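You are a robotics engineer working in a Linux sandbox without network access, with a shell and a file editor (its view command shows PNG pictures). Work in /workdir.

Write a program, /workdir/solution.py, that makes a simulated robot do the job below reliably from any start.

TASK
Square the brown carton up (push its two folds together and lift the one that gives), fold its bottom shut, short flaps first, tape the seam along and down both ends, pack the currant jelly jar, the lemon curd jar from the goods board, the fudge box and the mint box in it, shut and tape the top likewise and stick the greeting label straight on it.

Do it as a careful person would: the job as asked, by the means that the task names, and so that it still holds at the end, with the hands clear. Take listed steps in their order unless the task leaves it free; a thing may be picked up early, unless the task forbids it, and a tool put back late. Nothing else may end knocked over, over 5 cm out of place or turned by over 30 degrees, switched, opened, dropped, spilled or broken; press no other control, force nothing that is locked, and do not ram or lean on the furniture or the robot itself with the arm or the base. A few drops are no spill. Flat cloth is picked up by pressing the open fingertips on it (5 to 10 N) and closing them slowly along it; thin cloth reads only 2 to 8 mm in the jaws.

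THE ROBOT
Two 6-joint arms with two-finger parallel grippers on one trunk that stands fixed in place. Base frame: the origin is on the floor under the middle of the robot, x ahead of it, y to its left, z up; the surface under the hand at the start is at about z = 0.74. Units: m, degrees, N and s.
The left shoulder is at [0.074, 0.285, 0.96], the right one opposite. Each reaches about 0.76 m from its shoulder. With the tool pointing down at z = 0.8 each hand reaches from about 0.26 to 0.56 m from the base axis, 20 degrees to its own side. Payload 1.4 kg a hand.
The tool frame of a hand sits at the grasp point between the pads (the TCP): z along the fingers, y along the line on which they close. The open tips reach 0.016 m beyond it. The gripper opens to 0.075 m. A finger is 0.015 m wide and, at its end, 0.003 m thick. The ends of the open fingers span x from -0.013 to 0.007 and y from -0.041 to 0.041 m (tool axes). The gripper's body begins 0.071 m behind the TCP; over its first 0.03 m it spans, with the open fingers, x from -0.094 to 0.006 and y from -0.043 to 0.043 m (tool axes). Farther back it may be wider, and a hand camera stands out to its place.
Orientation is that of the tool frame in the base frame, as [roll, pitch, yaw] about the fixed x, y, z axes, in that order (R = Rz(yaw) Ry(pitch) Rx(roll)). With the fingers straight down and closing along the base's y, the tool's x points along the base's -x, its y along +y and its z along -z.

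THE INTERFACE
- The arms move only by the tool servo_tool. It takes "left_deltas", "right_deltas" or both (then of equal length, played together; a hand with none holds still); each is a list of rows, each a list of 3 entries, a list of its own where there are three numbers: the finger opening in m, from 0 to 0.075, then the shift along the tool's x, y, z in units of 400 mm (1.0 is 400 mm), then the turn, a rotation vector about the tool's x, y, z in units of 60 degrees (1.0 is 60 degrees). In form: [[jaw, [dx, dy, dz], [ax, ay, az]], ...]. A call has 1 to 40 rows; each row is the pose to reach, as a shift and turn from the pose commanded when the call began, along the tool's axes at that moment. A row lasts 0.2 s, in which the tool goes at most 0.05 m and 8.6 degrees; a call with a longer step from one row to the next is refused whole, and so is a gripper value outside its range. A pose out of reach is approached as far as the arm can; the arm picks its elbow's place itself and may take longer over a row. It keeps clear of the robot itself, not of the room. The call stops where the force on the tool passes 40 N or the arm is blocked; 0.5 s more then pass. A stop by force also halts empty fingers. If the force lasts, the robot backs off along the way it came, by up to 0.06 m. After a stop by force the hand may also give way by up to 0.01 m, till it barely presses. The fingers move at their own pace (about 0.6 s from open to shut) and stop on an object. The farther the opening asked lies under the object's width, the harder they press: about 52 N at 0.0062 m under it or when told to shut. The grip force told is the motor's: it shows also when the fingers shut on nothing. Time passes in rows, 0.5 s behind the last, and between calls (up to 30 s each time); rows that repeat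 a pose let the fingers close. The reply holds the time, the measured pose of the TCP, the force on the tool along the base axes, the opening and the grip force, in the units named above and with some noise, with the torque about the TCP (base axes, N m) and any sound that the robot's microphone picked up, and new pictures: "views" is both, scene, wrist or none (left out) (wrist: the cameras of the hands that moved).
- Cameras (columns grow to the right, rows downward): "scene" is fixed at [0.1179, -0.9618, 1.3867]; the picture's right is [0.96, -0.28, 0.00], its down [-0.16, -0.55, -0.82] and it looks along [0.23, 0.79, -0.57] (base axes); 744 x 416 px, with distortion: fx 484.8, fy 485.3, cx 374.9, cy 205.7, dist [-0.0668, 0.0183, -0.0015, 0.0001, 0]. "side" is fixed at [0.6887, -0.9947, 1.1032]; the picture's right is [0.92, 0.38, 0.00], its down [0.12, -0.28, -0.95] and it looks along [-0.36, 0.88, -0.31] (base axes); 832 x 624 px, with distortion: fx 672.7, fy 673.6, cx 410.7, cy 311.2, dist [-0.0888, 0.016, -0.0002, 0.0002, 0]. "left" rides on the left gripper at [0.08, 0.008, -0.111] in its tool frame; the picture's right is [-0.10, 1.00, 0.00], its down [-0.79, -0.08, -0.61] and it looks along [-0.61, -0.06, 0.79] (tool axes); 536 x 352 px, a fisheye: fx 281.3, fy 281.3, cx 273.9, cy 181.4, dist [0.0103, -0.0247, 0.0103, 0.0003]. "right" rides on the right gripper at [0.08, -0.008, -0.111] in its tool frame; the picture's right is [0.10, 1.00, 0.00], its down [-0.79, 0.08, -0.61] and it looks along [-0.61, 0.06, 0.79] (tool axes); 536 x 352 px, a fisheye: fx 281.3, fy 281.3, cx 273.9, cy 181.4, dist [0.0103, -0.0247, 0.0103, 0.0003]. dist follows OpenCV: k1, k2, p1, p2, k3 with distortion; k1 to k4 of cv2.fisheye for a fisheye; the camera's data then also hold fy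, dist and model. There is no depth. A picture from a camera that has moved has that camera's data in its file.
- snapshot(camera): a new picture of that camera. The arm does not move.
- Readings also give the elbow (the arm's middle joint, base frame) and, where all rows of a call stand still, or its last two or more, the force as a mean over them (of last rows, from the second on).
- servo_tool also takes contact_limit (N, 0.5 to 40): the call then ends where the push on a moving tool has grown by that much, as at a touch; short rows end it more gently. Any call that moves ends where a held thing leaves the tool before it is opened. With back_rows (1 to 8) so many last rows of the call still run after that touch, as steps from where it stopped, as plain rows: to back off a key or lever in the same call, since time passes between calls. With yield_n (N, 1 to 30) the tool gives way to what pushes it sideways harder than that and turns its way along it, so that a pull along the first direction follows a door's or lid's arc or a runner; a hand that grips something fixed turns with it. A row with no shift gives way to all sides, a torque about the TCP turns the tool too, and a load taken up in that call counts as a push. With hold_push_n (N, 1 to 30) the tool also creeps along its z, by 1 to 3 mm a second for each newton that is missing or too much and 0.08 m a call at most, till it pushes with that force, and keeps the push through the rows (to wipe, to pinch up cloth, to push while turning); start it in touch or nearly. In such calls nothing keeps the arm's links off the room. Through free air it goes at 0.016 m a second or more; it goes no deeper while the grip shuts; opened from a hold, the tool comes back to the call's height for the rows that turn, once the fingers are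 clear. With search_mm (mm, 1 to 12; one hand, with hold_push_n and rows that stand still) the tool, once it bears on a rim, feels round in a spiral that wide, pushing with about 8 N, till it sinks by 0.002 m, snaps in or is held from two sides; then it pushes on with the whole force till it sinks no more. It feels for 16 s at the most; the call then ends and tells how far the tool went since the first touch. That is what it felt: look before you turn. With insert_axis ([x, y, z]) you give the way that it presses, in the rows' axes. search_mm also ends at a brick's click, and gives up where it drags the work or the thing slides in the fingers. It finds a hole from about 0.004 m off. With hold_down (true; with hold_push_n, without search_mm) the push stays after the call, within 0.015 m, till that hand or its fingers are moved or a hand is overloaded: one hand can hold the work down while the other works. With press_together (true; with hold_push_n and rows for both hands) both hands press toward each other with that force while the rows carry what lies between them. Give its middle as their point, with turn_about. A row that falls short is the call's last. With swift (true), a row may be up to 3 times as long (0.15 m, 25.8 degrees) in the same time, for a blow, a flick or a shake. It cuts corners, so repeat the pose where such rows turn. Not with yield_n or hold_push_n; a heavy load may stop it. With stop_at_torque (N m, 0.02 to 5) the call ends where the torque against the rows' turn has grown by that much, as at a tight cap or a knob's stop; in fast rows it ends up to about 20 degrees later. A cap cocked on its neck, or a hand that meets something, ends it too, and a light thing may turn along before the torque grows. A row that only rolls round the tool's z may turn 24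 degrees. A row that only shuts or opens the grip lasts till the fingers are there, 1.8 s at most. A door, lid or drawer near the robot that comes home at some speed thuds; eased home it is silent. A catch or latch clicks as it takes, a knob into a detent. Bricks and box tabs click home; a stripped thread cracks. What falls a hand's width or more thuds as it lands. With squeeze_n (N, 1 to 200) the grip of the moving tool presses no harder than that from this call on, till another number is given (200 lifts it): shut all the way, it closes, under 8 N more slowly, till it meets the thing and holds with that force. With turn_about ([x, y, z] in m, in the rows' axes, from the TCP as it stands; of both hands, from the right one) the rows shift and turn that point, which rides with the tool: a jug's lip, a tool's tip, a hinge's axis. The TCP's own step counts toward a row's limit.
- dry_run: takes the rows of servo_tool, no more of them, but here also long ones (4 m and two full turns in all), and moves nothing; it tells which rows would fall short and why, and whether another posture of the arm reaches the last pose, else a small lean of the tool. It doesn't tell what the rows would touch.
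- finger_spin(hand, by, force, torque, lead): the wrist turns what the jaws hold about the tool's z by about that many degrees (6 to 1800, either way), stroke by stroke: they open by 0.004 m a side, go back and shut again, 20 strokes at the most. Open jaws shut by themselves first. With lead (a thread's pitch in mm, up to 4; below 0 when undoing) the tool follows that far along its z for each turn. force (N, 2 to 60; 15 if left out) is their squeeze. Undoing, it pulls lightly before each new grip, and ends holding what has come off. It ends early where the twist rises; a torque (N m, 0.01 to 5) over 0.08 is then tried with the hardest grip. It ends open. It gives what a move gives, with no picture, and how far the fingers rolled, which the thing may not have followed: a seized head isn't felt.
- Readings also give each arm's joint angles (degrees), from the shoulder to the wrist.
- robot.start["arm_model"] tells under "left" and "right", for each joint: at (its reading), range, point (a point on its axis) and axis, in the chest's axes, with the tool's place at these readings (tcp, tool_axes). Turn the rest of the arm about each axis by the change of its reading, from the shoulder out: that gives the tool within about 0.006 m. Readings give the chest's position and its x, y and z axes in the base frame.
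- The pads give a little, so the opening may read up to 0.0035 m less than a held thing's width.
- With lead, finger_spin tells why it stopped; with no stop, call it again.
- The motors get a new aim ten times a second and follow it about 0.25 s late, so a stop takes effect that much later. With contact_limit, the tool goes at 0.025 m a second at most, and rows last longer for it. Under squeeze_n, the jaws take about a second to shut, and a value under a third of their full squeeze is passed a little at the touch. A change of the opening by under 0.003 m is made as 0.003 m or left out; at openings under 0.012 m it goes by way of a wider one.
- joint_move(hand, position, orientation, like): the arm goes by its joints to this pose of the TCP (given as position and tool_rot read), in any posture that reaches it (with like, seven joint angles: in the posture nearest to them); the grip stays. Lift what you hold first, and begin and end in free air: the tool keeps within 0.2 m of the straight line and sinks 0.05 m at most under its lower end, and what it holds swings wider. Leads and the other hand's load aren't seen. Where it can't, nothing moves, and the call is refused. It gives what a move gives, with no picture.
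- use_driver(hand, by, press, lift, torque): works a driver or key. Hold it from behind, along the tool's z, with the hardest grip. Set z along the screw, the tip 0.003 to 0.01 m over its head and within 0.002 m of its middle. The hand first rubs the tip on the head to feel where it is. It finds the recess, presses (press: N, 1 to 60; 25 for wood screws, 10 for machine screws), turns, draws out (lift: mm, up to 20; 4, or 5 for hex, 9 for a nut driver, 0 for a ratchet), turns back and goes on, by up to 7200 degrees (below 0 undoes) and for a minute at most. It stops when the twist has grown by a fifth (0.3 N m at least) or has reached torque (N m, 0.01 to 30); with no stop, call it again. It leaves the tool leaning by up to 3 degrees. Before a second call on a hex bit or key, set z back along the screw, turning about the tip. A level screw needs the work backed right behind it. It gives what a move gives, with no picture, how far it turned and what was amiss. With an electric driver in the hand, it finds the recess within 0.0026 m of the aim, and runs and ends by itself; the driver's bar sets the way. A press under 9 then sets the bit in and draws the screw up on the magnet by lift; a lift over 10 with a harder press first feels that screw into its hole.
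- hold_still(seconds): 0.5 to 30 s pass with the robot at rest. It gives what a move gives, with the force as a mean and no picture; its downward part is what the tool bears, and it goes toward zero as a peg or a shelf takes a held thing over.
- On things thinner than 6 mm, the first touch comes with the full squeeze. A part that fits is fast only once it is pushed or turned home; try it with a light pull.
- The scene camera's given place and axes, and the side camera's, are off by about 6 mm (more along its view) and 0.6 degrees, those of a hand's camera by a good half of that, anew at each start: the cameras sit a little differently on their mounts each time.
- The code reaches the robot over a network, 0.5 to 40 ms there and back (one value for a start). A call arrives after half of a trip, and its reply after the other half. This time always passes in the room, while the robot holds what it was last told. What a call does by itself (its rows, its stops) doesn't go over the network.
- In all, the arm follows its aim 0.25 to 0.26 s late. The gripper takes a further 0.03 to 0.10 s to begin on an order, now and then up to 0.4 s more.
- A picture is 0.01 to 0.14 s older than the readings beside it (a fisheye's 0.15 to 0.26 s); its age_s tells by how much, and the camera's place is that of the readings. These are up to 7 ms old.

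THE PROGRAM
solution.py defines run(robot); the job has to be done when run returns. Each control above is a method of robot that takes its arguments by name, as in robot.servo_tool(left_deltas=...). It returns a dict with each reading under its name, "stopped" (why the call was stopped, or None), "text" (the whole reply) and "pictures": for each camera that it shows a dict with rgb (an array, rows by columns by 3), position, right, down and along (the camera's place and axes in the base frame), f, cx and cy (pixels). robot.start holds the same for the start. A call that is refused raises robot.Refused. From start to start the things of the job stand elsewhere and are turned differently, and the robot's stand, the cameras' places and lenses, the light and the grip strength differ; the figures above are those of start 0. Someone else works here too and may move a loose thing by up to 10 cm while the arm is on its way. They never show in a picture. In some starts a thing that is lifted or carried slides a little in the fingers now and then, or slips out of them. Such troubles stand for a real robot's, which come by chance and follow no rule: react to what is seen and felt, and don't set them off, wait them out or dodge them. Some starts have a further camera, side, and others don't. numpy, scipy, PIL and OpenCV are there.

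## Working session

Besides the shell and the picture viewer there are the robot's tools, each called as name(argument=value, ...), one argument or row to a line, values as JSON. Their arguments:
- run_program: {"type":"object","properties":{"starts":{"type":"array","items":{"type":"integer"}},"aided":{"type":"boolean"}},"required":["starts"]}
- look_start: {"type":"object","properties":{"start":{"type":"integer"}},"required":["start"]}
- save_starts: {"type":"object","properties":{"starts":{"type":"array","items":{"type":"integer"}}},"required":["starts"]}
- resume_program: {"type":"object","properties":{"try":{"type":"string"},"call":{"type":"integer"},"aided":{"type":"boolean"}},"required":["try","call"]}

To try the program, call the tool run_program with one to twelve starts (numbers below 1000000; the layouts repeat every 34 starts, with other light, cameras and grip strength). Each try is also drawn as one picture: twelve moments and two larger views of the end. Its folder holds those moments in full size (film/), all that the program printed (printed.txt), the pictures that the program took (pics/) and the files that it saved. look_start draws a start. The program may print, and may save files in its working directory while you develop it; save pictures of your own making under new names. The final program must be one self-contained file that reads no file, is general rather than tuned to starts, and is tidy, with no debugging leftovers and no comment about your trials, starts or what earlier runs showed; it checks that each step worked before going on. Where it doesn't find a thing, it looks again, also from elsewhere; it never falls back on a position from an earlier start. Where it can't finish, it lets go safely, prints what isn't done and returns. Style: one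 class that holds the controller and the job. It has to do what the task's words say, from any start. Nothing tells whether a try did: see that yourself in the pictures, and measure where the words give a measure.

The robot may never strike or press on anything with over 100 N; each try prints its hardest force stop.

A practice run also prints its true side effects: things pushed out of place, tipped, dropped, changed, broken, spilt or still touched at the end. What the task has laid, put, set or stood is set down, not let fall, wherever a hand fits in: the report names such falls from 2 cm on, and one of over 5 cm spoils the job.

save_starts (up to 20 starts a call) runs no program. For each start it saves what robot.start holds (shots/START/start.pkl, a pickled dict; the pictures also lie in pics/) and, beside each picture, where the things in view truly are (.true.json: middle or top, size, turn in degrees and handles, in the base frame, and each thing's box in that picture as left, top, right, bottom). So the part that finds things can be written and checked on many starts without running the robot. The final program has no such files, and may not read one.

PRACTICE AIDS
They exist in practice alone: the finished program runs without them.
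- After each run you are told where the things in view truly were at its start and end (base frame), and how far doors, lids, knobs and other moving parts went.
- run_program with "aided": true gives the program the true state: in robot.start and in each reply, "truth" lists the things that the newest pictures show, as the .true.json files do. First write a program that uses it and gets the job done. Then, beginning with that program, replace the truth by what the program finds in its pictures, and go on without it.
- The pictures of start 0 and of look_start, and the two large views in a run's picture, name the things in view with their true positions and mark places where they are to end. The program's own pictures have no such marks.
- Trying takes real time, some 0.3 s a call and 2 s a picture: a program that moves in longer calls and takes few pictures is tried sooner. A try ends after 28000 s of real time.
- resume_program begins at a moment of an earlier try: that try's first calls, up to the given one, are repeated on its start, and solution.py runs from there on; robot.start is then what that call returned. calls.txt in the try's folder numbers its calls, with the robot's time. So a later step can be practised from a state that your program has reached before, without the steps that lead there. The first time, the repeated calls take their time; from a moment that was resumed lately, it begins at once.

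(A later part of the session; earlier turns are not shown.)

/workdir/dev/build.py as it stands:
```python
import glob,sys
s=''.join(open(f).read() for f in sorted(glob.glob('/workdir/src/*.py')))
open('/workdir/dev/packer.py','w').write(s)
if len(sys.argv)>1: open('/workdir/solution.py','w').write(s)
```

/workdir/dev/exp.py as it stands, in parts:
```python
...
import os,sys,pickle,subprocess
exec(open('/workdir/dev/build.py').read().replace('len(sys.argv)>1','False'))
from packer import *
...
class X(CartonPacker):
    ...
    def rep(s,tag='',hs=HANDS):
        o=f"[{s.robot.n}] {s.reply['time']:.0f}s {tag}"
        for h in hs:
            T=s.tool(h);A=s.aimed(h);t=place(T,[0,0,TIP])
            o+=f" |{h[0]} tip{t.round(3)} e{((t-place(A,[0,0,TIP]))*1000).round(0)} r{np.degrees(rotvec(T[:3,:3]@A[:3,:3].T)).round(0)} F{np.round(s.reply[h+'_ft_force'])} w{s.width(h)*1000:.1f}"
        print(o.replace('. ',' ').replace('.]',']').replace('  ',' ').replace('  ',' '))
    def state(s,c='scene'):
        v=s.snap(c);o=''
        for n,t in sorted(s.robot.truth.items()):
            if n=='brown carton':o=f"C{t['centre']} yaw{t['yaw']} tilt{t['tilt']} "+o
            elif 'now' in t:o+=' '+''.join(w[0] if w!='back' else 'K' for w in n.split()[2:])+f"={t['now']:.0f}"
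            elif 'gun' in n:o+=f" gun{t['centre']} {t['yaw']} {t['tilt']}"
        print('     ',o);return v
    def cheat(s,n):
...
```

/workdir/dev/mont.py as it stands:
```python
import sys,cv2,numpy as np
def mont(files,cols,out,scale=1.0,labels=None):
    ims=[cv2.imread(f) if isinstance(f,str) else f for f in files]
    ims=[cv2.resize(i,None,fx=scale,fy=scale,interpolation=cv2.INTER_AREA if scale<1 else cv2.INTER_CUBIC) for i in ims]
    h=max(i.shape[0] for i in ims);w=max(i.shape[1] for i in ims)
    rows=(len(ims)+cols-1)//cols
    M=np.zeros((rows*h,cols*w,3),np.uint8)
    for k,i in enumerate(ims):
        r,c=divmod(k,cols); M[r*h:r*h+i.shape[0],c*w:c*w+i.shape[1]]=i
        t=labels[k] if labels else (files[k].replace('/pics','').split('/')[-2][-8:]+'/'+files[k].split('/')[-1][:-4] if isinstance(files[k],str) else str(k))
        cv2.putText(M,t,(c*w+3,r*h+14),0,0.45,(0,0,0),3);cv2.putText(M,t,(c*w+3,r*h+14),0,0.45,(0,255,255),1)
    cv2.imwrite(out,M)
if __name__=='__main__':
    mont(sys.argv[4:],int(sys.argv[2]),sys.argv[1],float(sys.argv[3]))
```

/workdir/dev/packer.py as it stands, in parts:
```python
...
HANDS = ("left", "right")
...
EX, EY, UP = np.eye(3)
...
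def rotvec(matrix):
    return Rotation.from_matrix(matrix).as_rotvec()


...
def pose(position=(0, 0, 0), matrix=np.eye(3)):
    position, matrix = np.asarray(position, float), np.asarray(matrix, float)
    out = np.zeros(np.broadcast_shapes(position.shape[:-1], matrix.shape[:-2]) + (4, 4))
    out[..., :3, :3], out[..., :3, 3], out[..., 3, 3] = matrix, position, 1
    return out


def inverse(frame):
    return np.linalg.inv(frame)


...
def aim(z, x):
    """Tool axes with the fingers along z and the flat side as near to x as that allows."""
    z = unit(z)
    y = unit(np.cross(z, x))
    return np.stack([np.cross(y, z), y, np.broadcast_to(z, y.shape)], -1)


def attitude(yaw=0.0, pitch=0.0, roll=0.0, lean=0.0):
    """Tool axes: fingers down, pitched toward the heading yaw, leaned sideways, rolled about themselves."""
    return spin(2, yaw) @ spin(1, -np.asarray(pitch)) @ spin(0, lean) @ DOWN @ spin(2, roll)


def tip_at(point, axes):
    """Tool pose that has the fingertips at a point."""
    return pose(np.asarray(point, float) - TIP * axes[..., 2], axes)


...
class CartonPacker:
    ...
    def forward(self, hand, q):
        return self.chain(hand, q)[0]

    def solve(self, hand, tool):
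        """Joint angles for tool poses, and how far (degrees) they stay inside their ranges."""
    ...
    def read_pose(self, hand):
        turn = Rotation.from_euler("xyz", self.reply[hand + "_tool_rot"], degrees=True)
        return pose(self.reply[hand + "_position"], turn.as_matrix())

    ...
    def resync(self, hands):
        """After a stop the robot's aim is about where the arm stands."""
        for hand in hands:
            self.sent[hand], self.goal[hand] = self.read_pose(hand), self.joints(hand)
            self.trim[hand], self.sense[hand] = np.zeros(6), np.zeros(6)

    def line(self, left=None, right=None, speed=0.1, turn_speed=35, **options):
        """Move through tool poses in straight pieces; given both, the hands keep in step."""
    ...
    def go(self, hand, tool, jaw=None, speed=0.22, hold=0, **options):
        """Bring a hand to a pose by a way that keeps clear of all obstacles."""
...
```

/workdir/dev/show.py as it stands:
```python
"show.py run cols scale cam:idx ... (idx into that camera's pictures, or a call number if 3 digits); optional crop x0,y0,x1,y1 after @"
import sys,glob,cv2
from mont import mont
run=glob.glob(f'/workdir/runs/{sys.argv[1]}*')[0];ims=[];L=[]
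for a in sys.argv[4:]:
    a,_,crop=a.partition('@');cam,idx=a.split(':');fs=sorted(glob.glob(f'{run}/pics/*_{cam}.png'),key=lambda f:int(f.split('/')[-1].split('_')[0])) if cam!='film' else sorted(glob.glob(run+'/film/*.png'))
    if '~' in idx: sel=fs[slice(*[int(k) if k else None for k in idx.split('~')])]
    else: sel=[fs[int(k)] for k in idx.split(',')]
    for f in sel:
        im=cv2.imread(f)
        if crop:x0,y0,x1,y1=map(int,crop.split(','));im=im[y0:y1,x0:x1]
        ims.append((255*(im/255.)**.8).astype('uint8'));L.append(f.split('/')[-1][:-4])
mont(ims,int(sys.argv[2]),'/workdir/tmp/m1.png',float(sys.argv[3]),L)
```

run_program(
  starts=[3],
  aided=true,
)

```text
start 3: the program ran to its end; ended at 35 s after 32 calls; force stops 0; side effects: visit carton is still touched; picture: runs/011_start3/film.png
truly, at the start (base frame, m): brown carton middle [0.469, -0.156, 0.742], turned -86.0 degrees; currant jelly jar middle [0.5, 0.061, 0.784], turned 170.0 degrees; brown carton inside top [0.425, -0.159, 0.818], turned -86.0 degrees; lemon curd jar middle [0.411, 0.077, 0.784], turned 170.0 degrees; fudge box middle [0.516, 0.155, 0.769], turned 170.0 degrees; mint box middle [0.427, 0.17, 0.769], turned 170.0 degrees; greeting label middle [0.71, 0.081, 0.815], turned -79.0 degrees; brown carton left bottom flap middle [0.382, -0.132, 0.748], turned to 0.0 degrees (shut 90.0, open 0.0); brown carton front bottom flap middle [0.38, -0.162, 0.742], turned to 0.0 degrees (shut 90.0, open 0.0); brown carton left wall middle [0.467, -0.126, 0.748], turned to 2.0 degrees (shut 90.0, open 0.0); brown carton back bottom flap middle [0.391, -0.312, 0.751], turned to 0.0 degrees (shut 90.0, open 0.0); brown carton right bottom flap middle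 [0.397, -0.341, 0.744], turned to -0.0 degrees (shut 90.0, open 0.0); brown carton left top flap middle [0.552, -0.12, 0.748], turned to 0.0 degrees (shut 90.0, open 0.0); goods board middle [0.463, 0.115, 0.744], turned 170.0 degrees; brown carton back wall middle [0.479, -0.305, 0.751], turned to 178.0 degrees (shut 90.0, open 0.0); brown carton front top flap middle [0.558, -0.15, 0.742], turned to 0.0 degrees (shut 90.0, open 0.0)
truly, at the end (base frame, m): brown carton middle [0.468, -0.153, 0.742], turned -87.0 degrees; currant jelly jar middle [0.5, 0.061, 0.784], turned 170.0 degrees; brown carton inside top [0.424, -0.155, 0.818], turned -87.0 degrees; lemon curd jar middle [0.411, 0.077, 0.784], turned 170.0 degrees; fudge box middle [0.516, 0.155, 0.769], turned 170.0 degrees; mint box middle [0.427, 0.17, 0.769], turned 170.0 degrees; greeting label middle [0.71, 0.081, 0.815], turned -79.0 degrees; brown carton left wall middle [0.467, -0.123, 0.748], turned to 2.0 degrees (shut 90.0, open 0.0); brown carton left top flap middle [0.551, -0.118, 0.748], turned to 0.1 degrees (shut 90.0, open 0.0); brown carton left bottom flap middle [0.382, -0.128, 0.748], turned to 0.1 degrees (shut 90.0, open 0.0); brown carton front top flap middle [0.557, -0.147, 0.742], turned to 0.0 degrees (shut 90.0, open 0.0); brown carton front bottom flap middle [0.38, -0.158, 0.742], turned to -0.0 degrees (shut 90.0, open 0.0); goods board middle [0.463, 0.115, 0.744], turned 170.0 degrees; brown carton right wall middle [0.479, -0.333, 0.744], turned to 2.0 degrees (shut 90.0, open 0.0); brown carton back wall middle [0.477, -0.302, 0.751], turned to 178.0 degrees (shut 90.0, open 0.0); brown carton right top flap middle [0.564, -0.327, 0.744], turned to 0.1 degrees (shut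 90.0, open 0.0)
truly, parts that move: brown carton left bottom flap turns from 90 (shut) to 0 (open) degrees: 0 at the start, 0 to 0.1 on the way, 0.1 at the end; brown carton front bottom flap turns from 90 (shut) to 0 (open) degrees: 0 at the start, 0 to 0 on the way, -0 at the end; brown carton left wall turns from 90 (shut) to 0 (open) degrees: 2 at the start, 2 to 2 on the way, 2 at the end; brown carton back bottom flap turns from 90 (shut) to 0 (open) degrees: 0 at the start, 0 to 0 on the way, 0 at the end; brown carton right bottom flap turns from 90 (shut) to 0 (open) degrees: -0 at the start, -0 to -0 on the way, -0 at the end; brown carton left top flap turns from 90 (shut) to 0 (open) degrees: 0 at the start, 0 to 0.1 on the way, 0.1 at the end; brown carton back wall turns from 90 (shut) to 0 (open) degrees: 178 at the start, 178 to 178 on the way, 178 at the end; brown carton front top flap turns from 90 (shut) to 0 (open) degrees: 0 at the start, 0 to 0 on the way, 0 at the end
.258 |l tip[ 0.464 -0.052 0.745] e[ 2 -0 6] r[-0 -0 0] F[-4 3 1] w0.0 |r tip[ 0.488 -0.424 0.742] e[ 1 -11 3] r[-1 -0 -0] F[ 3 -5 2] w0.0
[12] 18s 0.248 |l tip[ 0.464 -0.052 0.744] e[ 2 -0 5] r[-0 -0 0] F[-3 4 1] w0.0 |r tip[ 0.489 -0.416 0.742] e[ 3 -13 3] r[-2 -1 -0] F[ 4 -4 1] w0.0
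[13] 20s 0.238 |l tip[ 0.464 -0.051 0.744] e[2 1 5] r[-0 -0 0] F[-4 3 1] w0.0 |r tip[ 0.489 -0.412 0.742] e[ 4 -18 3] r[-3 -1 -0] F[ 4 -6 1] w0.0
      C[0.469, -0.156, 0.742] yaw-86.0 tilt0  Ktf=0 Kw=178 lbf=0 ltf=0 lw=2 rbf=-0 rtf=-0 rw=2 gun[0.548, -0.52, 0.769] -5.0 0
CK pre call 16 t 19.6
[17] 21s 5 |l tip[ 0.464 -0.051 0.744] e[2 1 5] r[-0 -0 0] F[-1 2 2] w0.0 |r tip[ 0.487 -0.411 0.745] e[ 1 -17 -7] r[-3 -0 -0] F[-0 -4 -3] w0.0
      C[0.469, -0.155, 0.742] yaw-86.0 tilt0  Ktf=0 Kw=178 lbf=0 ltf=0 lw=2 rbf=-0 rtf=-0 rw=2 gun[0.548, -0.52, 0.769] -5.0 0
[19] 22s 10 |l tip[ 0.464 -0.051 0.744] e[2 1 5] r[ 0 -0 0] F[-2 1 2] w0.0 |r tip[ 0.488 -0.41 0.758] e[ 3 -19 -5] r[-3 -1 -0] F[ 0 -4 -2] w0.0
      C[0.469, -0.155, 0.746] yaw-86.0 tilt2  Ktf=0 Kw=178 lbf=0 ltf=0 lw=2 rbf=-0 rtf=-0 rw=2 gun[0.548, -0.52, 0.769] -5.0 0
[21] 24s 20 |l tip[ 0.464 -0.051 0.744] e[2 1 5] r[ 0 -0 0] F[-1 3 2] w0.0 |r tip[ 0.491 -0.408 0.782] e[ 6 -24 -3] r[-4 -2 -0] F[ 4 -6 -2] w0.0
      C[0.47, -0.155, 0.753] yaw-86.0 tilt6  Ktf=0 Kw=178 lbf=0 ltf=0 lw=2 rbf=-0 rtf=-0 rw=2 gun[0.548, -0.52, 0.769] -5.0 0
[23] 25s 35 |l tip[ 0.464 -0.051 0.744] e[2 1 5] r[ 0 -0 0] F[-2 3 3] w0.0 |r tip[ 0.494 -0.402 0.812] e[ 11 -36 -1] r[-6 -3 -1] F[ 2 -7 -0] w0.0
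      C[0.471, -0.153, 0.762] yaw-85.0 tilt11  Kw=178 fbf=0 ftf=0 lbf=0 ltf=0 lw=2 rbf=-0 rtf=-0 rw=2
[25] 27s 50 |l tip[ 0.464 -0.051 0.744] e[2 2 5] r[ 0 -0 0] F[-2 3 3] w0.0 |r tip[ 0.497 -0.394 0.838] e[ 15 -53 2] r[-9 -4 -1] F[ 3 -11 2] w0.0
      C[0.472, -0.151, 0.769] yaw-84.0 tilt15  Kw=178 fbf=0 ftf=0 lbf=0 ltf=0 lw=2 rbf=-0 rtf=-0 rw=2
[27] 29s 70 |l tip[ 0.464 -0.05 0.744] e[2 2 5] r[ 0 -0 0] F[-2 3 3] w0.0 |r tip[ 0.502 -0.382 0.863] e[ 23 -80 10] r[-14 -6 -3] F[ 5 -15 4] w0.0
      C[0.474, -0.148, 0.777] yaw-83.0 tilt20  Kw=178 fbf=0 ftf=0 lbf=0 ltf=0 lw=2 rbf=-0 rtf=-0 rw=2
[29] 30s 90 |l tip[ 0.464 -0.046 0.744] e[2 7 5] r[1 0 1] F[-1 3 4] w0.0 |r tip[ 0.523 -0.366 0.88 ] e[ 47 -105 23] r[-18 -12 -5] F[ 5 -19 7] w0.0
      C[0.48, -0.141, 0.782] yaw-79.0 tilt23  Kw=178 fbf=0 ftf=0 lbf=0 ltf=0 lw=2 rbf=-0 rtf=-0 rw=2
CK sq call 30 t 30.5
      C[0.468, -0.153, 0.742] yaw-87.0 tilt0  Kw=178 fbf=-0 ftf=0 lbf=0 ltf=0 lw=2 rtf=0 rw=2
```

```bash
cd /workdir; head -12 runs/011_start3/printed.txt | cut -c1-200; cd dev; python3 show.py 011 3 1.0 left:-1 right:-1 side:3@230,250,766,602 side:6@230,200,766,552 scene:-1@100,30,636,382
```

```text
[ 0.5817 -0.5169  0.795 ]
[2] 7s |l tip[ 0.461 -0.038 0.761] e[-0 -2 1] r[ 0 0 -0] F[-2 2 0] w0.0 |r tip[ 0.487 -0.43 0.759] e[-1 -3 -1] r[-0 0 -0] F[ 4 -2 -0] w0.0
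[5] 10s |l tip[ 0.46 -0.036 0.758] e[-0 0 -2] r[-0 0 -0] F[ 0 -1 -1] w0.0 |r tip[ 0.489 -0.427 0.759] e[ 1 0 -1] r[ 0 -0 0] F[-4 2 0] w0.0
[6] 12s 0.005 |l tip[ 0.464 -0.04 0.752] e[ 4 -3 7] r[-1 -1 -0] F[-0 0 1] w0.0 |r tip[ 0.488 -0.427 0.747] e[1 1 2] r[ 0 -0 0] F[-1 0 1] w0.0
[7] 13s 0 |l tip[ 0.462 -0.038 0.744] e[ 1 -2 4] r[-0 -0 -0] F[-2 2 2] w0.0 |r tip[ 0.488 -0.426 0.743] e[-0 1 3] r[ 0 -0 0] F[-1 0 3] w0.0
[8] 14s -0.003 |l tip[ 0.461 -0.038 0.744] e[ 1 -2 7] r[-0 -0 -0] F[-0 1 4] w0.0 |r tip[ 0.488 -0.426 0.742] e[-0 1 5] r[ 0 -0 0] F[-1 0 5] w0.0
[9] 15s |l tip[ 0.464 -0.052 0.745] e[2 0 6] r[-0 -0 0] F[-3 3 1] w0.0 |r tip[ 0.488 -0.426 0.743] e[-0 1 4] r[ 0 -0 0] F[-0 1 3] w0.0
      C[0.469, -0.156, 0.742] yaw-86.0 tilt0  Kw=178 fbf=0 lbf=0 ltf=0 lw=2 rbf=-0 rtf=-0 rw=2 gun[0.548, -0.52, 0.769] -5.0 0
[11] 17s 0.258 |l tip[ 0.464 -0.052 0.745] e[ 2 -0 6] r[-0 -0 0] F[-4 3 1] w0.0 |r tip[ 0.488 -0.424 0.742] e[ 1 -11 3] r[-1 -0 -0] F[ 3 -5 2] w0.0
[12] 18s 0.248 |l tip[ 0.464 -0.052 0.744] e[ 2 -0 5] r[-0 -0 0] F[-3 4 1] w0.0 |r tip[ 0.489 -0.416 0.742] e[ 3 -13 3] r[-2 -1 -0] F[ 4 -4 1] w0.0
[13] 20s 0.238 |l tip[ 0.464 -0.051 0.744] e[2 1 5] r[-0 -0 0] F[-4 3 1] w0.0 |r tip[ 0.489 -0.412 0.742] e[ 4 -18 3] r[-3 -1 -0] F[ 4 -6 1] w0.0
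      C[0.469, -0.156, 0.742] yaw-86.0 tilt0  Ktf=0 Kw=178 lbf=0 ltf=0 lw=2 rbf=-0 rtf=-0 rw=2 gun[0.548, -0.52, 0.769] -5.0 0
```

View /workdir/tmp/m1.png

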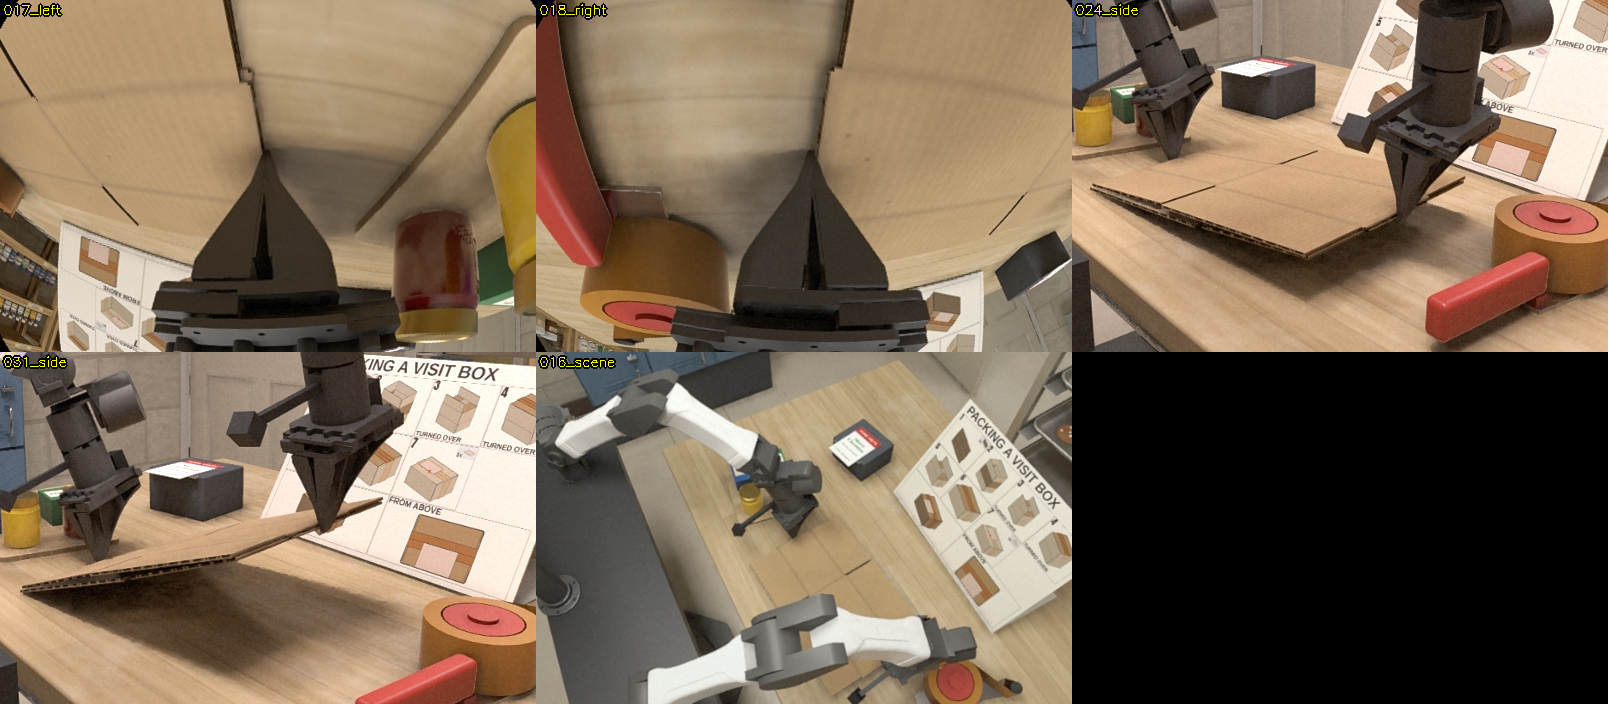

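```bash
cd /workdir; cat > solution.py <<'E'
import sys;sys.path.insert(0,'/workdir/dev')
from exp import *
def run(robot):
    b=X(robot);c=b.cheat(3)['brown carton']
    def frame():
        c=b.robot.truth.get('brown carton',b.T['brown carton']);a=np.radians(c['yaw']);u=np.array([np.cos(a),np.sin(a),0]);return u,np.cross(UP,u),np.r_[c['centre'][:2],.74]
    first=True
    for ll,lr,zl,zr,liftl,liftr in((.25,.3,.004,.008,0,1),(.0,.0,.0,.0,0,1),(.25,.3,.0,.0,1,0)):
        u,w,C=frame()
        RL=aim(ll*u+.1*w-UP,-w);RR=aim(-lr*u+.1*w-UP,-w)
        L=lambda s,z:tip_at(C+u*s+UP*z,RL);R=lambda s,z:tip_at(C+u*s+UP*z,RR)
        if first:b.go('left',L(-.12,.02),0);b.go('right',R(.272,.02),0)
        first=False
        b.line(L(-.118,.02),R(.268,.02));b.line(L(-.118,zl),R(.268,zr),speed=.04,hold=2);b.rep('down')
        for d in(0,.015,.03,.05):
            b.line(L(-.105+d,zl-d*.06),R(.255-d,zr-d*.06),speed=.04,hold=1);b.rep(d)
        b.state('side')
        for z in(.01,.025):
            b.line(L(-.105+d,zl+z*liftl),R(.255-d,zr+z*liftr),speed=.03,hold=1);b.rep(z);b.state('side')
        b.line(L(-.105+d,zl),R(.255-d,zr));b.line(L(-.12,zl+.003),R(.27,zr+.003));b.line(L(-.12,.03),R(.27,.03));b.state()
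E
```

```text
(no output)
```

run_program(
  starts=[3],
  aided=true,
)

```text
start 3: the program crashed; ended at 12 s after 6 calls; force stops 0; side effects: visit carton is still touched; visit carton right is still touched; visit carton left is still touched; picture: runs/012_start3/film.png
truly, at the start (base frame, m): brown carton middle [0.469, -0.156, 0.742], turned -86.0 degrees; currant jelly jar middle [0.5, 0.061, 0.784], turned 170.0 degrees; brown carton inside top [0.425, -0.159, 0.818], turned -86.0 degrees; lemon curd jar middle [0.411, 0.077, 0.784], turned 170.0 degrees; fudge box middle [0.516, 0.155, 0.769], turned 170.0 degrees; mint box middle [0.427, 0.17, 0.769], turned 170.0 degrees; greeting label middle [0.71, 0.081, 0.815], turned -79.0 degrees; brown carton left bottom flap middle [0.382, -0.132, 0.748], turned to 0.0 degrees (shut 90.0, open 0.0); brown carton front bottom flap middle [0.38, -0.162, 0.742], turned to 0.0 degrees (shut 90.0, open 0.0); brown carton left wall middle [0.467, -0.126, 0.748], turned to 2.0 degrees (shut 90.0, open 0.0); brown carton back bottom flap middle [0.391, -0.312, 0.751], turned to 0.0 degrees (shut 90.0, open 0.0); brown carton right bottom flap middle [0.397, -0.341, 0.744], turned to -0.0 degrees (shut 90.0, open 0.0); brown carton left top flap middle [0.552, -0.12, 0.748], turned to 0.0 degrees (shut 90.0, open 0.0); goods board middle [0.463, 0.115, 0.744], turned 170.0 degrees; brown carton back wall middle [0.479, -0.305, 0.751], turned to 178.0 degrees (shut 90.0, open 0.0); brown carton front top flap middle [0.558, -0.15, 0.742], turned to 0.0 degrees (shut 90.0, open 0.0)
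truly, at the end (base frame, m): brown carton middle [0.471, -0.153, 0.742], turned -86.0 degrees; currant jelly jar middle [0.5, 0.061, 0.784], turned 170.0 degrees; brown carton inside top [0.427, -0.156, 0.818], turned -86.0 degrees; lemon curd jar middle [0.411, 0.077, 0.784], turned 170.0 degrees; fudge box middle [0.516, 0.155, 0.769], turned 170.0 degrees; mint box middle [0.427, 0.17, 0.769], turned 170.0 degrees; greeting label middle [0.71, 0.081, 0.815], turned -79.0 degrees; brown carton left wall middle [0.469, -0.123, 0.748], turned to 2.0 degrees (shut 90.0, open 0.0); brown carton right wall middle [0.484, -0.333, 0.744], turned to 2.0 degrees (shut 90.0, open 0.0); brown carton back wall middle [0.482, -0.303, 0.751], turned to 178.0 degrees (shut 90.0, open 0.0); brown carton right bottom flap middle [0.399, -0.339, 0.744], turned to -0.0 degrees (shut 90.0, open 0.0); brown carton left bottom flap middle [0.385, -0.129, 0.748], turned to 0.0 degrees (shut 90.0, open 0.0); brown carton left top flap middle [0.554, -0.118, 0.748], turned to 0.0 degrees (shut 90.0, open 0.0); brown carton right top flap middle [0.568, -0.327, 0.744], turned to -0.0 degrees (shut 90.0, open 0.0); red tape gun middle [0.548, -0.52, 0.769], turned -5.0 degrees; brown carton back bottom flap middle [0.393, -0.309, 0.751], turned to 0.0 degrees (shut 90.0, open 0.0)
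truly, parts that move: brown carton left bottom flap turns from 90 (shut) to 0 (open) degrees: 0 at the start, 0 to 0 on the way, 0 at the end; brown carton front bottom flap turns from 90 (shut) to 0 (open) degrees: 0 at the start, 0 to 0 on the way, 0 at the end; brown carton left wall turns from 90 (shut) to 0 (open) degrees: 2 at the start, 2 to 2 on the way, 2 at the end; brown carton back bottom flap turns from 90 (shut) to 0 (open) degrees: 0 at the start, 0 to 0 on the way, 0 at the end; brown carton right bottom flap turns from 90 (shut) to 0 (open) degrees: -0 at the start, -0 to -0 on the way, -0 at the end; brown carton left top flap turns from 90 (shut) to 0 (open) degrees: 0 at the start, 0 to 0 on the way, 0 at the end; brown carton back wall turns from 90 (shut) to 0 (open) degrees: 178 at the start, 178 to 178 on the way, 178 at the end; brown carton front top flap turns from 90 (shut) to 0 (open) degrees: 0 at the start, 0 to 0 on the way, 0 at the end
[4] 9s down |l tip[ 0.462 -0.04 0.746] e[ 1 -1 2] r[-0 -0 0] F[-1 1 1] w0.0 |r tip[ 0.486 -0.423 0.748] e[-2 0 -0] r[-0 0 -0] F[-3 0 2] w0.0
[5] 10s 0 |l tip[ 0.463 -0.051 0.748] e[1 0 4] r[-0 -0 0] F[-4 5 2] w0.0 |r tip[ 0.484 -0.412 0.744] e[-3 -1 -4] r[0 1 0] F[ 4 -2 -1] w0.0
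[6] 12s 0.015 |l tip[ 0.457 -0.047 0.737] e[-5 19 -6] r[3 2 0] F[ 7 -1 3] w0.0 |r tip[ 0.486 -0.41 0.744] e[ 0 -14 -3] r[-2 -1 -0] F[ 6 -6 -0] w0.0
Traceback (most recent call last):
  File "solution.py", line 16, in run
    b.line(L(-.105+d,zl-d*.06),R(.255-d,zr-d*.06),speed=.04,hold=1);b.rep(d)
    ~~~~~~^^^^^^^^^^^^^^^^^^^^^^^^^^^^^^^^^^^^^^^^^^^^^^^^^^^^^^^^^
  File "/workdir/dev/packer.py", line 411, in line
    raise Unfinished(f"a place is out of the {h} arm's reach")
packer.Unfinished: a place is out of the left arm's reach
```

```bash
cd /workdir; cut -c1-170 runs/012_start3/printed.txt | head -24
```

```text
[4] 9s down |l tip[ 0.462 -0.04 0.746] e[ 1 -1 2] r[-0 -0 0] F[-1 1 1] w0.0 |r tip[ 0.486 -0.423 0.748] e[-2 0 -0] r[-0 0 -0] F[-3 0 2] w0.0
[5] 10s 0 |l tip[ 0.463 -0.051 0.748] e[1 0 4] r[-0 -0 0] F[-4 5 2] w0.0 |r tip[ 0.484 -0.412 0.744] e[-3 -1 -4] r[0 1 0] F[ 4 -2 -1] w0.0
[6] 12s 0.015 |l tip[ 0.457 -0.047 0.737] e[-5 19 -6] r[3 2 0] F[ 7 -1 3] w0.0 |r tip[ 0.486 -0.41 0.744] e[ 0 -14 -3] r[-2 -1 -0] F[ 6 -6 -0] w0.0
Traceback (most recent call last):
  File "solution.py", line 16, in run
    b.line(L(-.105+d,zl-d*.06),R(.255-d,zr-d*.06),speed=.04,hold=1);b.rep(d)
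    ~~~~~~^^^^^^^^^^^^^^^^^^^^^^^^^^^^^^^^^^^^^^^^^^^^^^^^^^^^^^^^^
  File "/workdir/dev/packer.py", line 411, in line
    raise Unfinished(f"a place is out of the {h} arm's reach")
packer.Unfinished: a place is out of the left arm's reach
```

```bash
cd /workdir; cat > solution.py <<'E'
import sys;sys.path.insert(0,'/workdir/dev')
from exp import *
def run(robot):
    b=X(robot);b.cheat(3)
    def raw(qs,hold=0):
        rows={}
        for h in HANDS:
            P=[inverse(b.stand[h])@b.forward(h,q) for q in qs[h]];P+=[P[-1]]*hold
            rows[h+'_deltas']=[[.075,(t[:3,3]/.4).tolist(),(np.degrees(rotvec(t[:3,:3]))/60).tolist()] for t in inverse(b.sent[h])@np.array(P)];b.sent[h]=P[-1]
        b.reply=b.robot.servo_tool(**rows)
    rd=lambda h:b.solve(h,b.stand[h]@b.read_pose(h))[0]
    def show(tag,q):print(tag,*[f"{np.degrees(rd(h)-q[h]).round(2)} {((b.forward(h,rd(h))-b.forward(h,q[h]))[:3,3]*1000).round(1)}" for h in HANDS])
    for P in((pose([.46,-.05,.9],attitude(-35,35,0)),pose([.45,-.4,.85],attitude(0,10,0))),(pose([.35,.05,.9],attitude(-30,0,0)),pose([.35,-.25,.82],attitude(0,45,0)))):
        b.go('left',P[0]);b.go('right',P[1]);b.rep()
        q={h:rd(h) for h in HANDS}
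        for d in(2,2.2,2.4,2.6,2.0,1.5,1.0,.5,0,-1,-2):
            c={h:q[h]+np.radians(d) for h in HANDS};raw({h:[c[h]] for h in HANDS},1);show(f'step {d:4}',c)
        b.reply=b.robot.hold_still(seconds=3);show('3 s      ',c)
        for amps in([1.5,-1.2,.9,-.7,.5,-.3,0],[-2,1.6,-1.3,1.05,-.85,.7,-.55,.4,0],[1.2,1.2,-.9,-.9,.6,.6,-.4,-.4,0]):
            raw({h:[q[h]+np.radians(a) for a in amps] for h in HANDS});show('dither   ',q)
        b.resync(HANDS);b.sent={h:inverse(b.stand[h])@b.forward(h,q[h]) for h in HANDS}
E
```

```text
(no output)
```

run_program(
  starts=[3],
)

```text
start 3: the program crashed; ended at 22 s after 15 calls; force stops 0; side effects: none; picture: runs/013_start3/film.png
truly, at the start (base frame, m): brown carton middle [0.469, -0.156, 0.742], turned -86.0 degrees; currant jelly jar middle [0.5, 0.061, 0.784], turned 170.0 degrees; brown carton inside top [0.425, -0.159, 0.818], turned -86.0 degrees; lemon curd jar middle [0.411, 0.077, 0.784], turned 170.0 degrees; fudge box middle [0.516, 0.155, 0.769], turned 170.0 degrees; mint box middle [0.427, 0.17, 0.769], turned 170.0 degrees; greeting label middle [0.71, 0.081, 0.815], turned -79.0 degrees; brown carton left bottom flap middle [0.382, -0.132, 0.748], turned to 0.0 degrees (shut 90.0, open 0.0); brown carton front bottom flap middle [0.38, -0.162, 0.742], turned to 0.0 degrees (shut 90.0, open 0.0); brown carton left wall middle [0.467, -0.126, 0.748], turned to 2.0 degrees (shut 90.0, open 0.0); brown carton back bottom flap middle [0.391, -0.312, 0.751], turned to 0.0 degrees (shut 90.0, open 0.0); brown carton right bottom flap middle [0.397, -0.341, 0.744], turned to -0.0 degrees (shut 90.0, open 0.0); brown carton left top flap middle [0.552, -0.12, 0.748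], turned to 0.0 degrees (shut 90.0, open 0.0); goods board middle [0.463, 0.115, 0.744], turned 170.0 degrees; brown carton back wall middle [0.479, -0.305, 0.751], turned to 178.0 degrees (shut 90.0, open 0.0); brown carton front top flap middle [0.558, -0.15, 0.742], turned to 0.0 degrees (shut 90.0, open 0.0)
truly, at the end (base frame, m): brown carton middle [0.469, -0.156, 0.742], turned -86.0 degrees; currant jelly jar middle [0.5, 0.061, 0.784], turned 170.0 degrees; brown carton inside top [0.425, -0.159, 0.818], turned -86.0 degrees; lemon curd jar middle [0.411, 0.077, 0.784], turned 170.0 degrees; fudge box middle [0.516, 0.155, 0.769], turned 170.0 degrees; mint box middle [0.427, 0.17, 0.769], turned 170.0 degrees; greeting label middle [0.71, 0.081, 0.815], turned -79.0 degrees; brown carton right wall middle [0.482, -0.336, 0.744], turned to 2.0 degrees (shut 90.0, open 0.0); brown carton back wall middle [0.479, -0.305, 0.751], turned to 178.0 degrees (shut 90.0, open 0.0); brown carton right bottom flap middle [0.397, -0.341, 0.744], turned to -0.0 degrees (shut 90.0, open 0.0); brown carton back bottom flap middle [0.391, -0.312, 0.751], turned to 0.0 degrees (shut 90.0, open 0.0); brown carton right top flap middle [0.566, -0.33, 0.744], turned to -0.0 degrees (shut 90.0, open 0.0); red tape gun middle [0.548, -0.52, 0.769], turned -5.0 degrees; brown carton back top flap middle [0.568, -0.299, 0.751], turned to 0.0 degrees (shut 90.0, open 0.0); brown carton left wall middle [0.467, -0.126, 0.748], turned to 2.0 degrees (shut 90.0, open 0.0); brown carton left top flap middle [0.552, -0.12, 0.748], turned to 0.0 degrees (shut 90.0, open 0.0)
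truly, parts that move: brown carton left bottom flap turns from 90 (shut) to 0 (open) degrees: 0 at the start, 0 to 0 on the way, 0 at the end; brown carton front bottom flap turns from 90 (shut) to 0 (open) degrees: 0 at the start, 0 to 0 on the way, 0 at the end; brown carton left wall turns from 90 (shut) to 0 (open) degrees: 2 at the start, 2 to 2 on the way, 2 at the end; brown carton back bottom flap turns from 90 (shut) to 0 (open) degrees: 0 at the start, 0 to 0 on the way, 0 at the end; brown carton right bottom flap turns from 90 (shut) to 0 (open) degrees: -0 at the start, -0 to -0 on the way, -0 at the end; brown carton left top flap turns from 90 (shut) to 0 (open) degrees: 0 at the start, 0 to 0 on the way, 0 at the end; brown carton back wall turns from 90 (shut) to 0 (open) degrees: 178 at the start, 178 to 178 on the way, 178 at the end; brown carton front top flap turns from 90 (shut) to 0 (open) degrees: 0 at the start, 0 to 0 on the way, 0 at the end
[2] 8s |l tip[ 0.468 -0.057 0.89 ] e[ 1 -2 2] r[-0 -0 0] F[-2 3 0] w75.0 |r tip[ 0.453 -0.401 0.836] e[ 0 -1 1] r[-0 -0 0] F[-1 -0 2] w75.0
step    2 [-0.12 -0.4  -0.89  0.23 -0.17 -0.42] [ 3.5 -2.2  8.1] [-0.34 -0.87 -0.13 -0.19 -0.28 -0.34] [ 2.9 -2.4  6. ]
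step  2.2 [-0.13 -0.53 -0.27  0.1  -0.1  -0.11] [ 1.9 -0.5  5.8] [-0.22 -0.67 -0.21 -0.13 -0.2  -0.44] [ 2.9 -1.9  5. ]
step  2.4 [-0.22 -0.73  0.08 -0.26 -0.4  -0.35] [ 2.  -0.5  6. ] [-0.17 -0.46 -0.12 -0.04 -0.16 -0.1 ] [ 1.7 -1.1  3.3]
step  2.6 [-0.17 -0.72  0.14 -0.23 -0.22 -0.1 ] [ 1.7 -0.3  5.6] [-0.27 -0.56 -0.15 -0.21 -0.33 -0.2 ] [ 2.8 -1.6  4. ]
step  2.0 [ 0.15 -0.12  0.86 -0.19  0.16  0.49] [-3.2  1.4 -3.4] [0.06 0.01 0.13 0.35 0.13 0.24] [-2.2  0.7 -0.4]
step  1.5 [0.2  0.43 0.14 0.37 0.29 0.41] [-2.9  1.  -4.9] [0.17 0.44 0.41 0.19 0.09 0.26] [-3.8  2.  -4.3]
step  1.0 [0.13 0.94 0.26 0.41 0.   0.24] [ -4.    1.9 -10.1] [0.16 1.01 0.19 0.56 0.38 0.45] [-5.3  1.6 -7.2]
step  0.5 [0.22 1.   0.43 0.41 0.29 0.11] [ -4.5   2.5 -11.8] [ 0.08  0.55  0.3  -0.13  0.21  0.23] [-2.1  0.7 -4.9]
step    0 [ 0.2   0.61  0.96 -0.22  0.24  0.1 ] [ -4.    1.9 -10.6] [0.16 0.79 0.56 0.29 0.5  0.52] [-5.7  1.6 -7.7]
step   -1 [ 0.12  0.47  1.17 -0.24  0.26  0.22] [ -3.8   2.7 -11. ] [0.06 1.02 0.2  0.39 0.23 0.22] [-4.3  1.2 -8.1]
step   -2 [ 0.17  0.76  0.86 -0.12  0.37  0.32] [ -3.2   1.7 -12.2] [0.21 0.85 0.39 0.26 0.55 0.12] [-4.2  1.3 -8.2]
3 s       [ 0.16  0.7   0.9  -0.19  0.37  0.31] [ -3.    1.7 -11.7] [0.18 0.8  0.42 0.18 0.56 0.2 ] [-4.   1.1 -7.9]
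Traceback (most recent call last):
  File "solution.py", line 20, in run
    raw({h:[q[h]+np.radians(a) for a in amps] for h in HANDS});show('dither   ',q)
    ~~~^^^^^^^^^^^^^^^^^^^^^^^^^^^^^^^^^^^^^^^^^^^^^^^^^^^^^^^
  File "solution.py", line 10, in raw
    b.reply=b.robot.servo_tool(**rows)
            ~~~~~~~~~~~~~~~~~~^^^^^^^^
  File "/workdir/dev/exp.py", line 11, in f
    r=getattr(s.r,k)(**kw);s.n+=1
Refused: row 1 steps farther than a row can; nothing moved
```

```bash
cd /workdir; cut -c1-170 runs/013_start3/printed.txt | head -16
```

```text
[2] 8s |l tip[ 0.468 -0.057 0.89 ] e[ 1 -2 2] r[-0 -0 0] F[-2 3 0] w75.0 |r tip[ 0.453 -0.401 0.836] e[ 0 -1 1] r[-0 -0 0] F[-1 -0 2] w75.0
step    2 [-0.12 -0.4  -0.89  0.23 -0.17 -0.42] [ 3.5 -2.2  8.1] [-0.34 -0.87 -0.13 -0.19 -0.28 -0.34] [ 2.9 -2.4  6. ]
step  2.2 [-0.13 -0.53 -0.27  0.1  -0.1  -0.11] [ 1.9 -0.5  5.8] [-0.22 -0.67 -0.21 -0.13 -0.2  -0.44] [ 2.9 -1.9  5. ]
step  2.4 [-0.22 -0.73  0.08 -0.26 -0.4  -0.35] [ 2.  -0.5  6. ] [-0.17 -0.46 -0.12 -0.04 -0.16 -0.1 ] [ 1.7 -1.1  3.3]
step  2.6 [-0.17 -0.72  0.14 -0.23 -0.22 -0.1 ] [ 1.7 -0.3  5.6] [-0.27 -0.56 -0.15 -0.21 -0.33 -0.2 ] [ 2.8 -1.6  4. ]
step  2.0 [ 0.15 -0.12  0.86 -0.19  0.16  0.49] [-3.2  1.4 -3.4] [0.06 0.01 0.13 0.35 0.13 0.24] [-2.2  0.7 -0.4]
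step  1.5 [0.2  0.43 0.14 0.37 0.29 0.41] [-2.9  1.  -4.9] [0.17 0.44 0.41 0.19 0.09 0.26] [-3.8  2.  -4.3]
step  1.0 [0.13 0.94 0.26 0.41 0.   0.24] [ -4.    1.9 -10.1] [0.16 1.01 0.19 0.56 0.38 0.45] [-5.3  1.6 -7.2]
step  0.5 [0.22 1.   0.43 0.41 0.29 0.11] [ -4.5   2.5 -11.8] [ 0.08  0.55  0.3  -0.13  0.21  0.23] [-2.1  0.7 -4.9]
step    0 [ 0.2   0.61  0.96 -0.22  0.24  0.1 ] [ -4.    1.9 -10.6] [0.16 0.79 0.56 0.29 0.5  0.52] [-5.7  1.6 -7.7]
step   -1 [ 0.12  0.47  1.17 -0.24  0.26  0.22] [ -3.8   2.7 -11. ] [0.06 1.02 0.2  0.39 0.23 0.22] [-4.3  1.2 -8.1]
step   -2 [ 0.17  0.76  0.86 -0.12  0.37  0.32] [ -3.2   1.7 -12.2] [0.21 0.85 0.39 0.26 0.55 0.12] [-4.2  1.3 -8.2]
3 s       [ 0.16  0.7   0.9  -0.19  0.37  0.31] [ -3.    1.7 -11.7] [0.18 0.8  0.42 0.18 0.56 0.2 ] [-4.   1.1 -7.9]
Traceback (most recent call last):
```

```bash
cd /workdir; python3 - <<'E'
s=open('solution.py').read()
a=s.index("        for d in(2,");b=s.index("        b.resync")
s=s[:a]+'''        lag=np.array([.25,.75,.6,.35,.35,.35])
        for d in(1,-1,1,-1):
          for amps in([1.6,-1.3,1.1,-.9,.7,0],[1.5,1.5,-1.2,-1.2,1,1,-.8,-.8,0]):
            raw({h:[q[h]+np.radians(d)]*3+[q[h]+np.radians(-d*a*lag) for a in amps] for h in HANDS});show(f'dither {d:2} {len(amps)}',q)
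'''+s[b:]
open('solution.py','w').write(s)
E
```

```text
(no output)
```

run_program(
  starts=[3],
)

```text
start 3: the program ran to its end; ended at 54 s after 20 calls; force stops 0; side effects: none; picture: runs/014_start3/film.png
truly, at the start (base frame, m): brown carton middle [0.469, -0.156, 0.742], turned -86.0 degrees; currant jelly jar middle [0.5, 0.061, 0.784], turned 170.0 degrees; brown carton inside top [0.425, -0.159, 0.818], turned -86.0 degrees; lemon curd jar middle [0.411, 0.077, 0.784], turned 170.0 degrees; fudge box middle [0.516, 0.155, 0.769], turned 170.0 degrees; mint box middle [0.427, 0.17, 0.769], turned 170.0 degrees; greeting label middle [0.71, 0.081, 0.815], turned -79.0 degrees; brown carton left bottom flap middle [0.382, -0.132, 0.748], turned to 0.0 degrees (shut 90.0, open 0.0); brown carton front bottom flap middle [0.38, -0.162, 0.742], turned to 0.0 degrees (shut 90.0, open 0.0); brown carton left wall middle [0.467, -0.126, 0.748], turned to 2.0 degrees (shut 90.0, open 0.0); brown carton back bottom flap middle [0.391, -0.312, 0.751], turned to 0.0 degrees (shut 90.0, open 0.0); brown carton right bottom flap middle [0.397, -0.341, 0.744], turned to -0.0 degrees (shut 90.0, open 0.0); brown carton left top flap middle [0.552, -0.12, 0.748], turned to 0.0 degrees (shut 90.0, open 0.0); goods board middle [0.463, 0.115, 0.744], turned 170.0 degrees; brown carton back wall middle [0.479, -0.305, 0.751], turned to 178.0 degrees (shut 90.0, open 0.0); brown carton front top flap middle [0.558, -0.15, 0.742], turned to 0.0 degrees (shut 90.0, open 0.0)
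truly, at the end (base frame, m): brown carton middle [0.469, -0.156, 0.742], turned -86.0 degrees; currant jelly jar middle [0.5, 0.061, 0.784], turned 170.0 degrees; brown carton inside top [0.425, -0.159, 0.818], turned -86.0 degrees; lemon curd jar middle [0.411, 0.077, 0.784], turned 170.0 degrees; fudge box middle [0.516, 0.155, 0.769], turned 170.0 degrees; mint box middle [0.427, 0.17, 0.769], turned 170.0 degrees; greeting label middle [0.71, 0.081, 0.815], turned -79.0 degrees; brown carton back bottom flap middle [0.391, -0.312, 0.751], turned to 0.0 degrees (shut 90.0, open 0.0); brown carton front bottom flap middle [0.38, -0.162, 0.742], turned to 0.0 degrees (shut 90.0, open 0.0); brown carton right bottom flap middle [0.397, -0.341, 0.744], turned to -0.0 degrees (shut 90.0, open 0.0); brown carton left bottom flap middle [0.382, -0.132, 0.748], turned to 0.0 degrees (shut 90.0, open 0.0); brown carton back wall middle [0.479, -0.305, 0.751], turned to 178.0 degrees (shut 90.0, open 0.0); brown carton right wall middle [0.482, -0.336, 0.744], turned to 2.0 degrees (shut 90.0, open 0.0); brown carton left wall middle [0.467, -0.126, 0.748], turned to 2.0 degrees (shut 90.0, open 0.0); goods board middle [0.463, 0.115, 0.744], turned 170.0 degrees; brown carton back top flap middle [0.568, -0.299, 0.751], turned to 0.0 degrees (shut 90.0, open 0.0)
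truly, parts that move: brown carton left bottom flap turns from 90 (shut) to 0 (open) degrees: 0 at the start, 0 to 0 on the way, 0 at the end; brown carton front bottom flap turns from 90 (shut) to 0 (open) degrees: 0 at the start, 0 to 0 on the way, 0 at the end; brown carton left wall turns from 90 (shut) to 0 (open) degrees: 2 at the start, 2 to 2 on the way, 2 at the end; brown carton back bottom flap turns from 90 (shut) to 0 (open) degrees: 0 at the start, 0 to 0 on the way, 0 at the end; brown carton right bottom flap turns from 90 (shut) to 0 (open) degrees: -0 at the start, -0 to -0 on the way, -0 at the end; brown carton left top flap turns from 90 (shut) to 0 (open) degrees: 0 at the start, 0 to 0 on the way, 0 at the end; brown carton back wall turns from 90 (shut) to 0 (open) degrees: 178 at the start, 178 to 178 on the way, 178 at the end; brown carton front top flap turns from 90 (shut) to 0 (open) degrees: 0 at the start, 0 to 0 on the way, 0 at the end
[2] 8s |l tip[ 0.467 -0.057 0.889] e[ 0 -2 2] r[-0 0 -0] F[-3 2 -0] w75.0 |r tip[ 0.453 -0.401 0.836] e[ 0 -1 0] r[ 0 -0 -0] F[-2 -0 0] w75.0
dither  1 6 [ 0.12  0.27  0.27 -0.06 -0.2  -0.03] [-2.1 -0.4 -3.9] [-0.02  0.11  0.15  0.14  0.03 -0.13] [-1.7  0.1 -1.4]
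dither  1 9 [-0.05  0.07  0.1   0.25  0.18  0.08] [-0.6  1.7 -1.6] [ 0.02 -0.    0.34 -0.05  0.08  0.21] [-1.7  0.5 -1.4]
dither -1 6 [-0.08  0.13 -0.1   0.26 -0.08 -0.05] [-0.2  0.9 -1. ] [-0.09 -0.1   0.23  0.27  0.05 -0.  ] [-2.4 -0.2 -0.3]
dither -1 9 [-0.13  0.22 -0.17  0.23 -0.25 -0.18] [ 0.1  0.7 -1.3] [-0.1   0.32 -0.1  -0.22  0.    0.  ] [ 0.7 -0.9 -1.7]
dither  1 6 [ 0.06  0.02  0.18 -0.11 -0.08 -0.11] [-0.8 -0.3 -1.1] [ 0.07  0.2   0.28 -0.18  0.03 -0.03] [-1.1  0.7 -2.5]
dither  1 9 [ 0.04  0.16  0.02  0.33  0.01 -0.02] [-1.4  0.8 -2. ] [ 0.01  0.01  0.34 -0.06  0.06  0.1 ] [-1.7  0.4 -1.5]
dither -1 6 [-0.08  0.1   0.15 -0.04  0.03 -0.06] [ 0.1  1.1 -1.7] [-0.02  0.12 -0.01  0.27  0.08  0.17] [-1.4  0.1 -0.8]
dither -1 9 [-0.08  0.13  0.02  0.03 -0.21  0.03] [-0.2  0.3 -1.3] [-0.08  0.15  0.15  0.13 -0.08 -0.18] [-1.7 -0.  -1.6]
[12] 32s |l tip[0.35 0.049 0.883] e[ 0 -1 -2] r[-0 0 -0] F[ 1 -1 -0] w75.0 |r tip[ 0.359 -0.251 0.809] e[-1 -1 -0] r[ 0 0 -0] F[ 4 0 -1] w75.0
dither  1 6 [-0.03  0.14 -0.1   0.15 -0.02 -0.14] [-0.1  0.4 -0.4] [-0.1   0.   -0.05  0.05 -0.12 -0.21] [ 0.2 -0.3  0.1]
dither  1 9 [ 0.06 -0.03  0.42 -0.21 -0.14  0.05] [-1.3  0.  -1.4] [-0.31  0.2   0.1   0.   -0.07  0.02] [-0.9 -1.6 -1.5]
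dither -1 6 [ 0.08  0.06 -0.19  0.14 -0.01  0.18] [-0.2 -0.7  0.4] [-0.05 -0.3   0.18  0.54  0.02  0.16] [-2.3 -0.7 -0.8]
dither -1 9 [ 0.04  0.09  0.13  0.08 -0.06  0.13] [-1.1  0.2 -0.9] [-0.08  0.23 -0.08  0.23 -0.22 -0.08] [-0.8 -0.  -1.3]
dither  1 6 [ 0.14 -0.06  0.33 -0.17 -0.02  0.03] [-1.2 -0.3 -0.9] [-0.15 -0.4   0.05  0.5  -0.26 -0.05] [-1.1 -0.3  0.4]
dither  1 9 [ 0.02  0.14  0.11  0.22 -0.18 -0.09] [-1.6  0.5 -1. ] [-0.05  0.24  0.11  0.21  0.11  0.13] [-1.9 -0.9 -2.2]
dither -1 6 [-0.04 -0.23  0.43 -0.31 -0.08 -0.04] [-0.3  0.3 -0.3] [ 0.03 -0.08  0.03  0.18  0.09  0.05] [-0.6 -0.2 -0.2]
dither -1 9 [-0.25  0.07  0.04 -0.24 -0.18  0.05] [ 1.3  0.4 -0.8] [-0.03 -0.14  0.2  -0.17 -0.02  0.01] [-0.4 -0.2  0.1]
```

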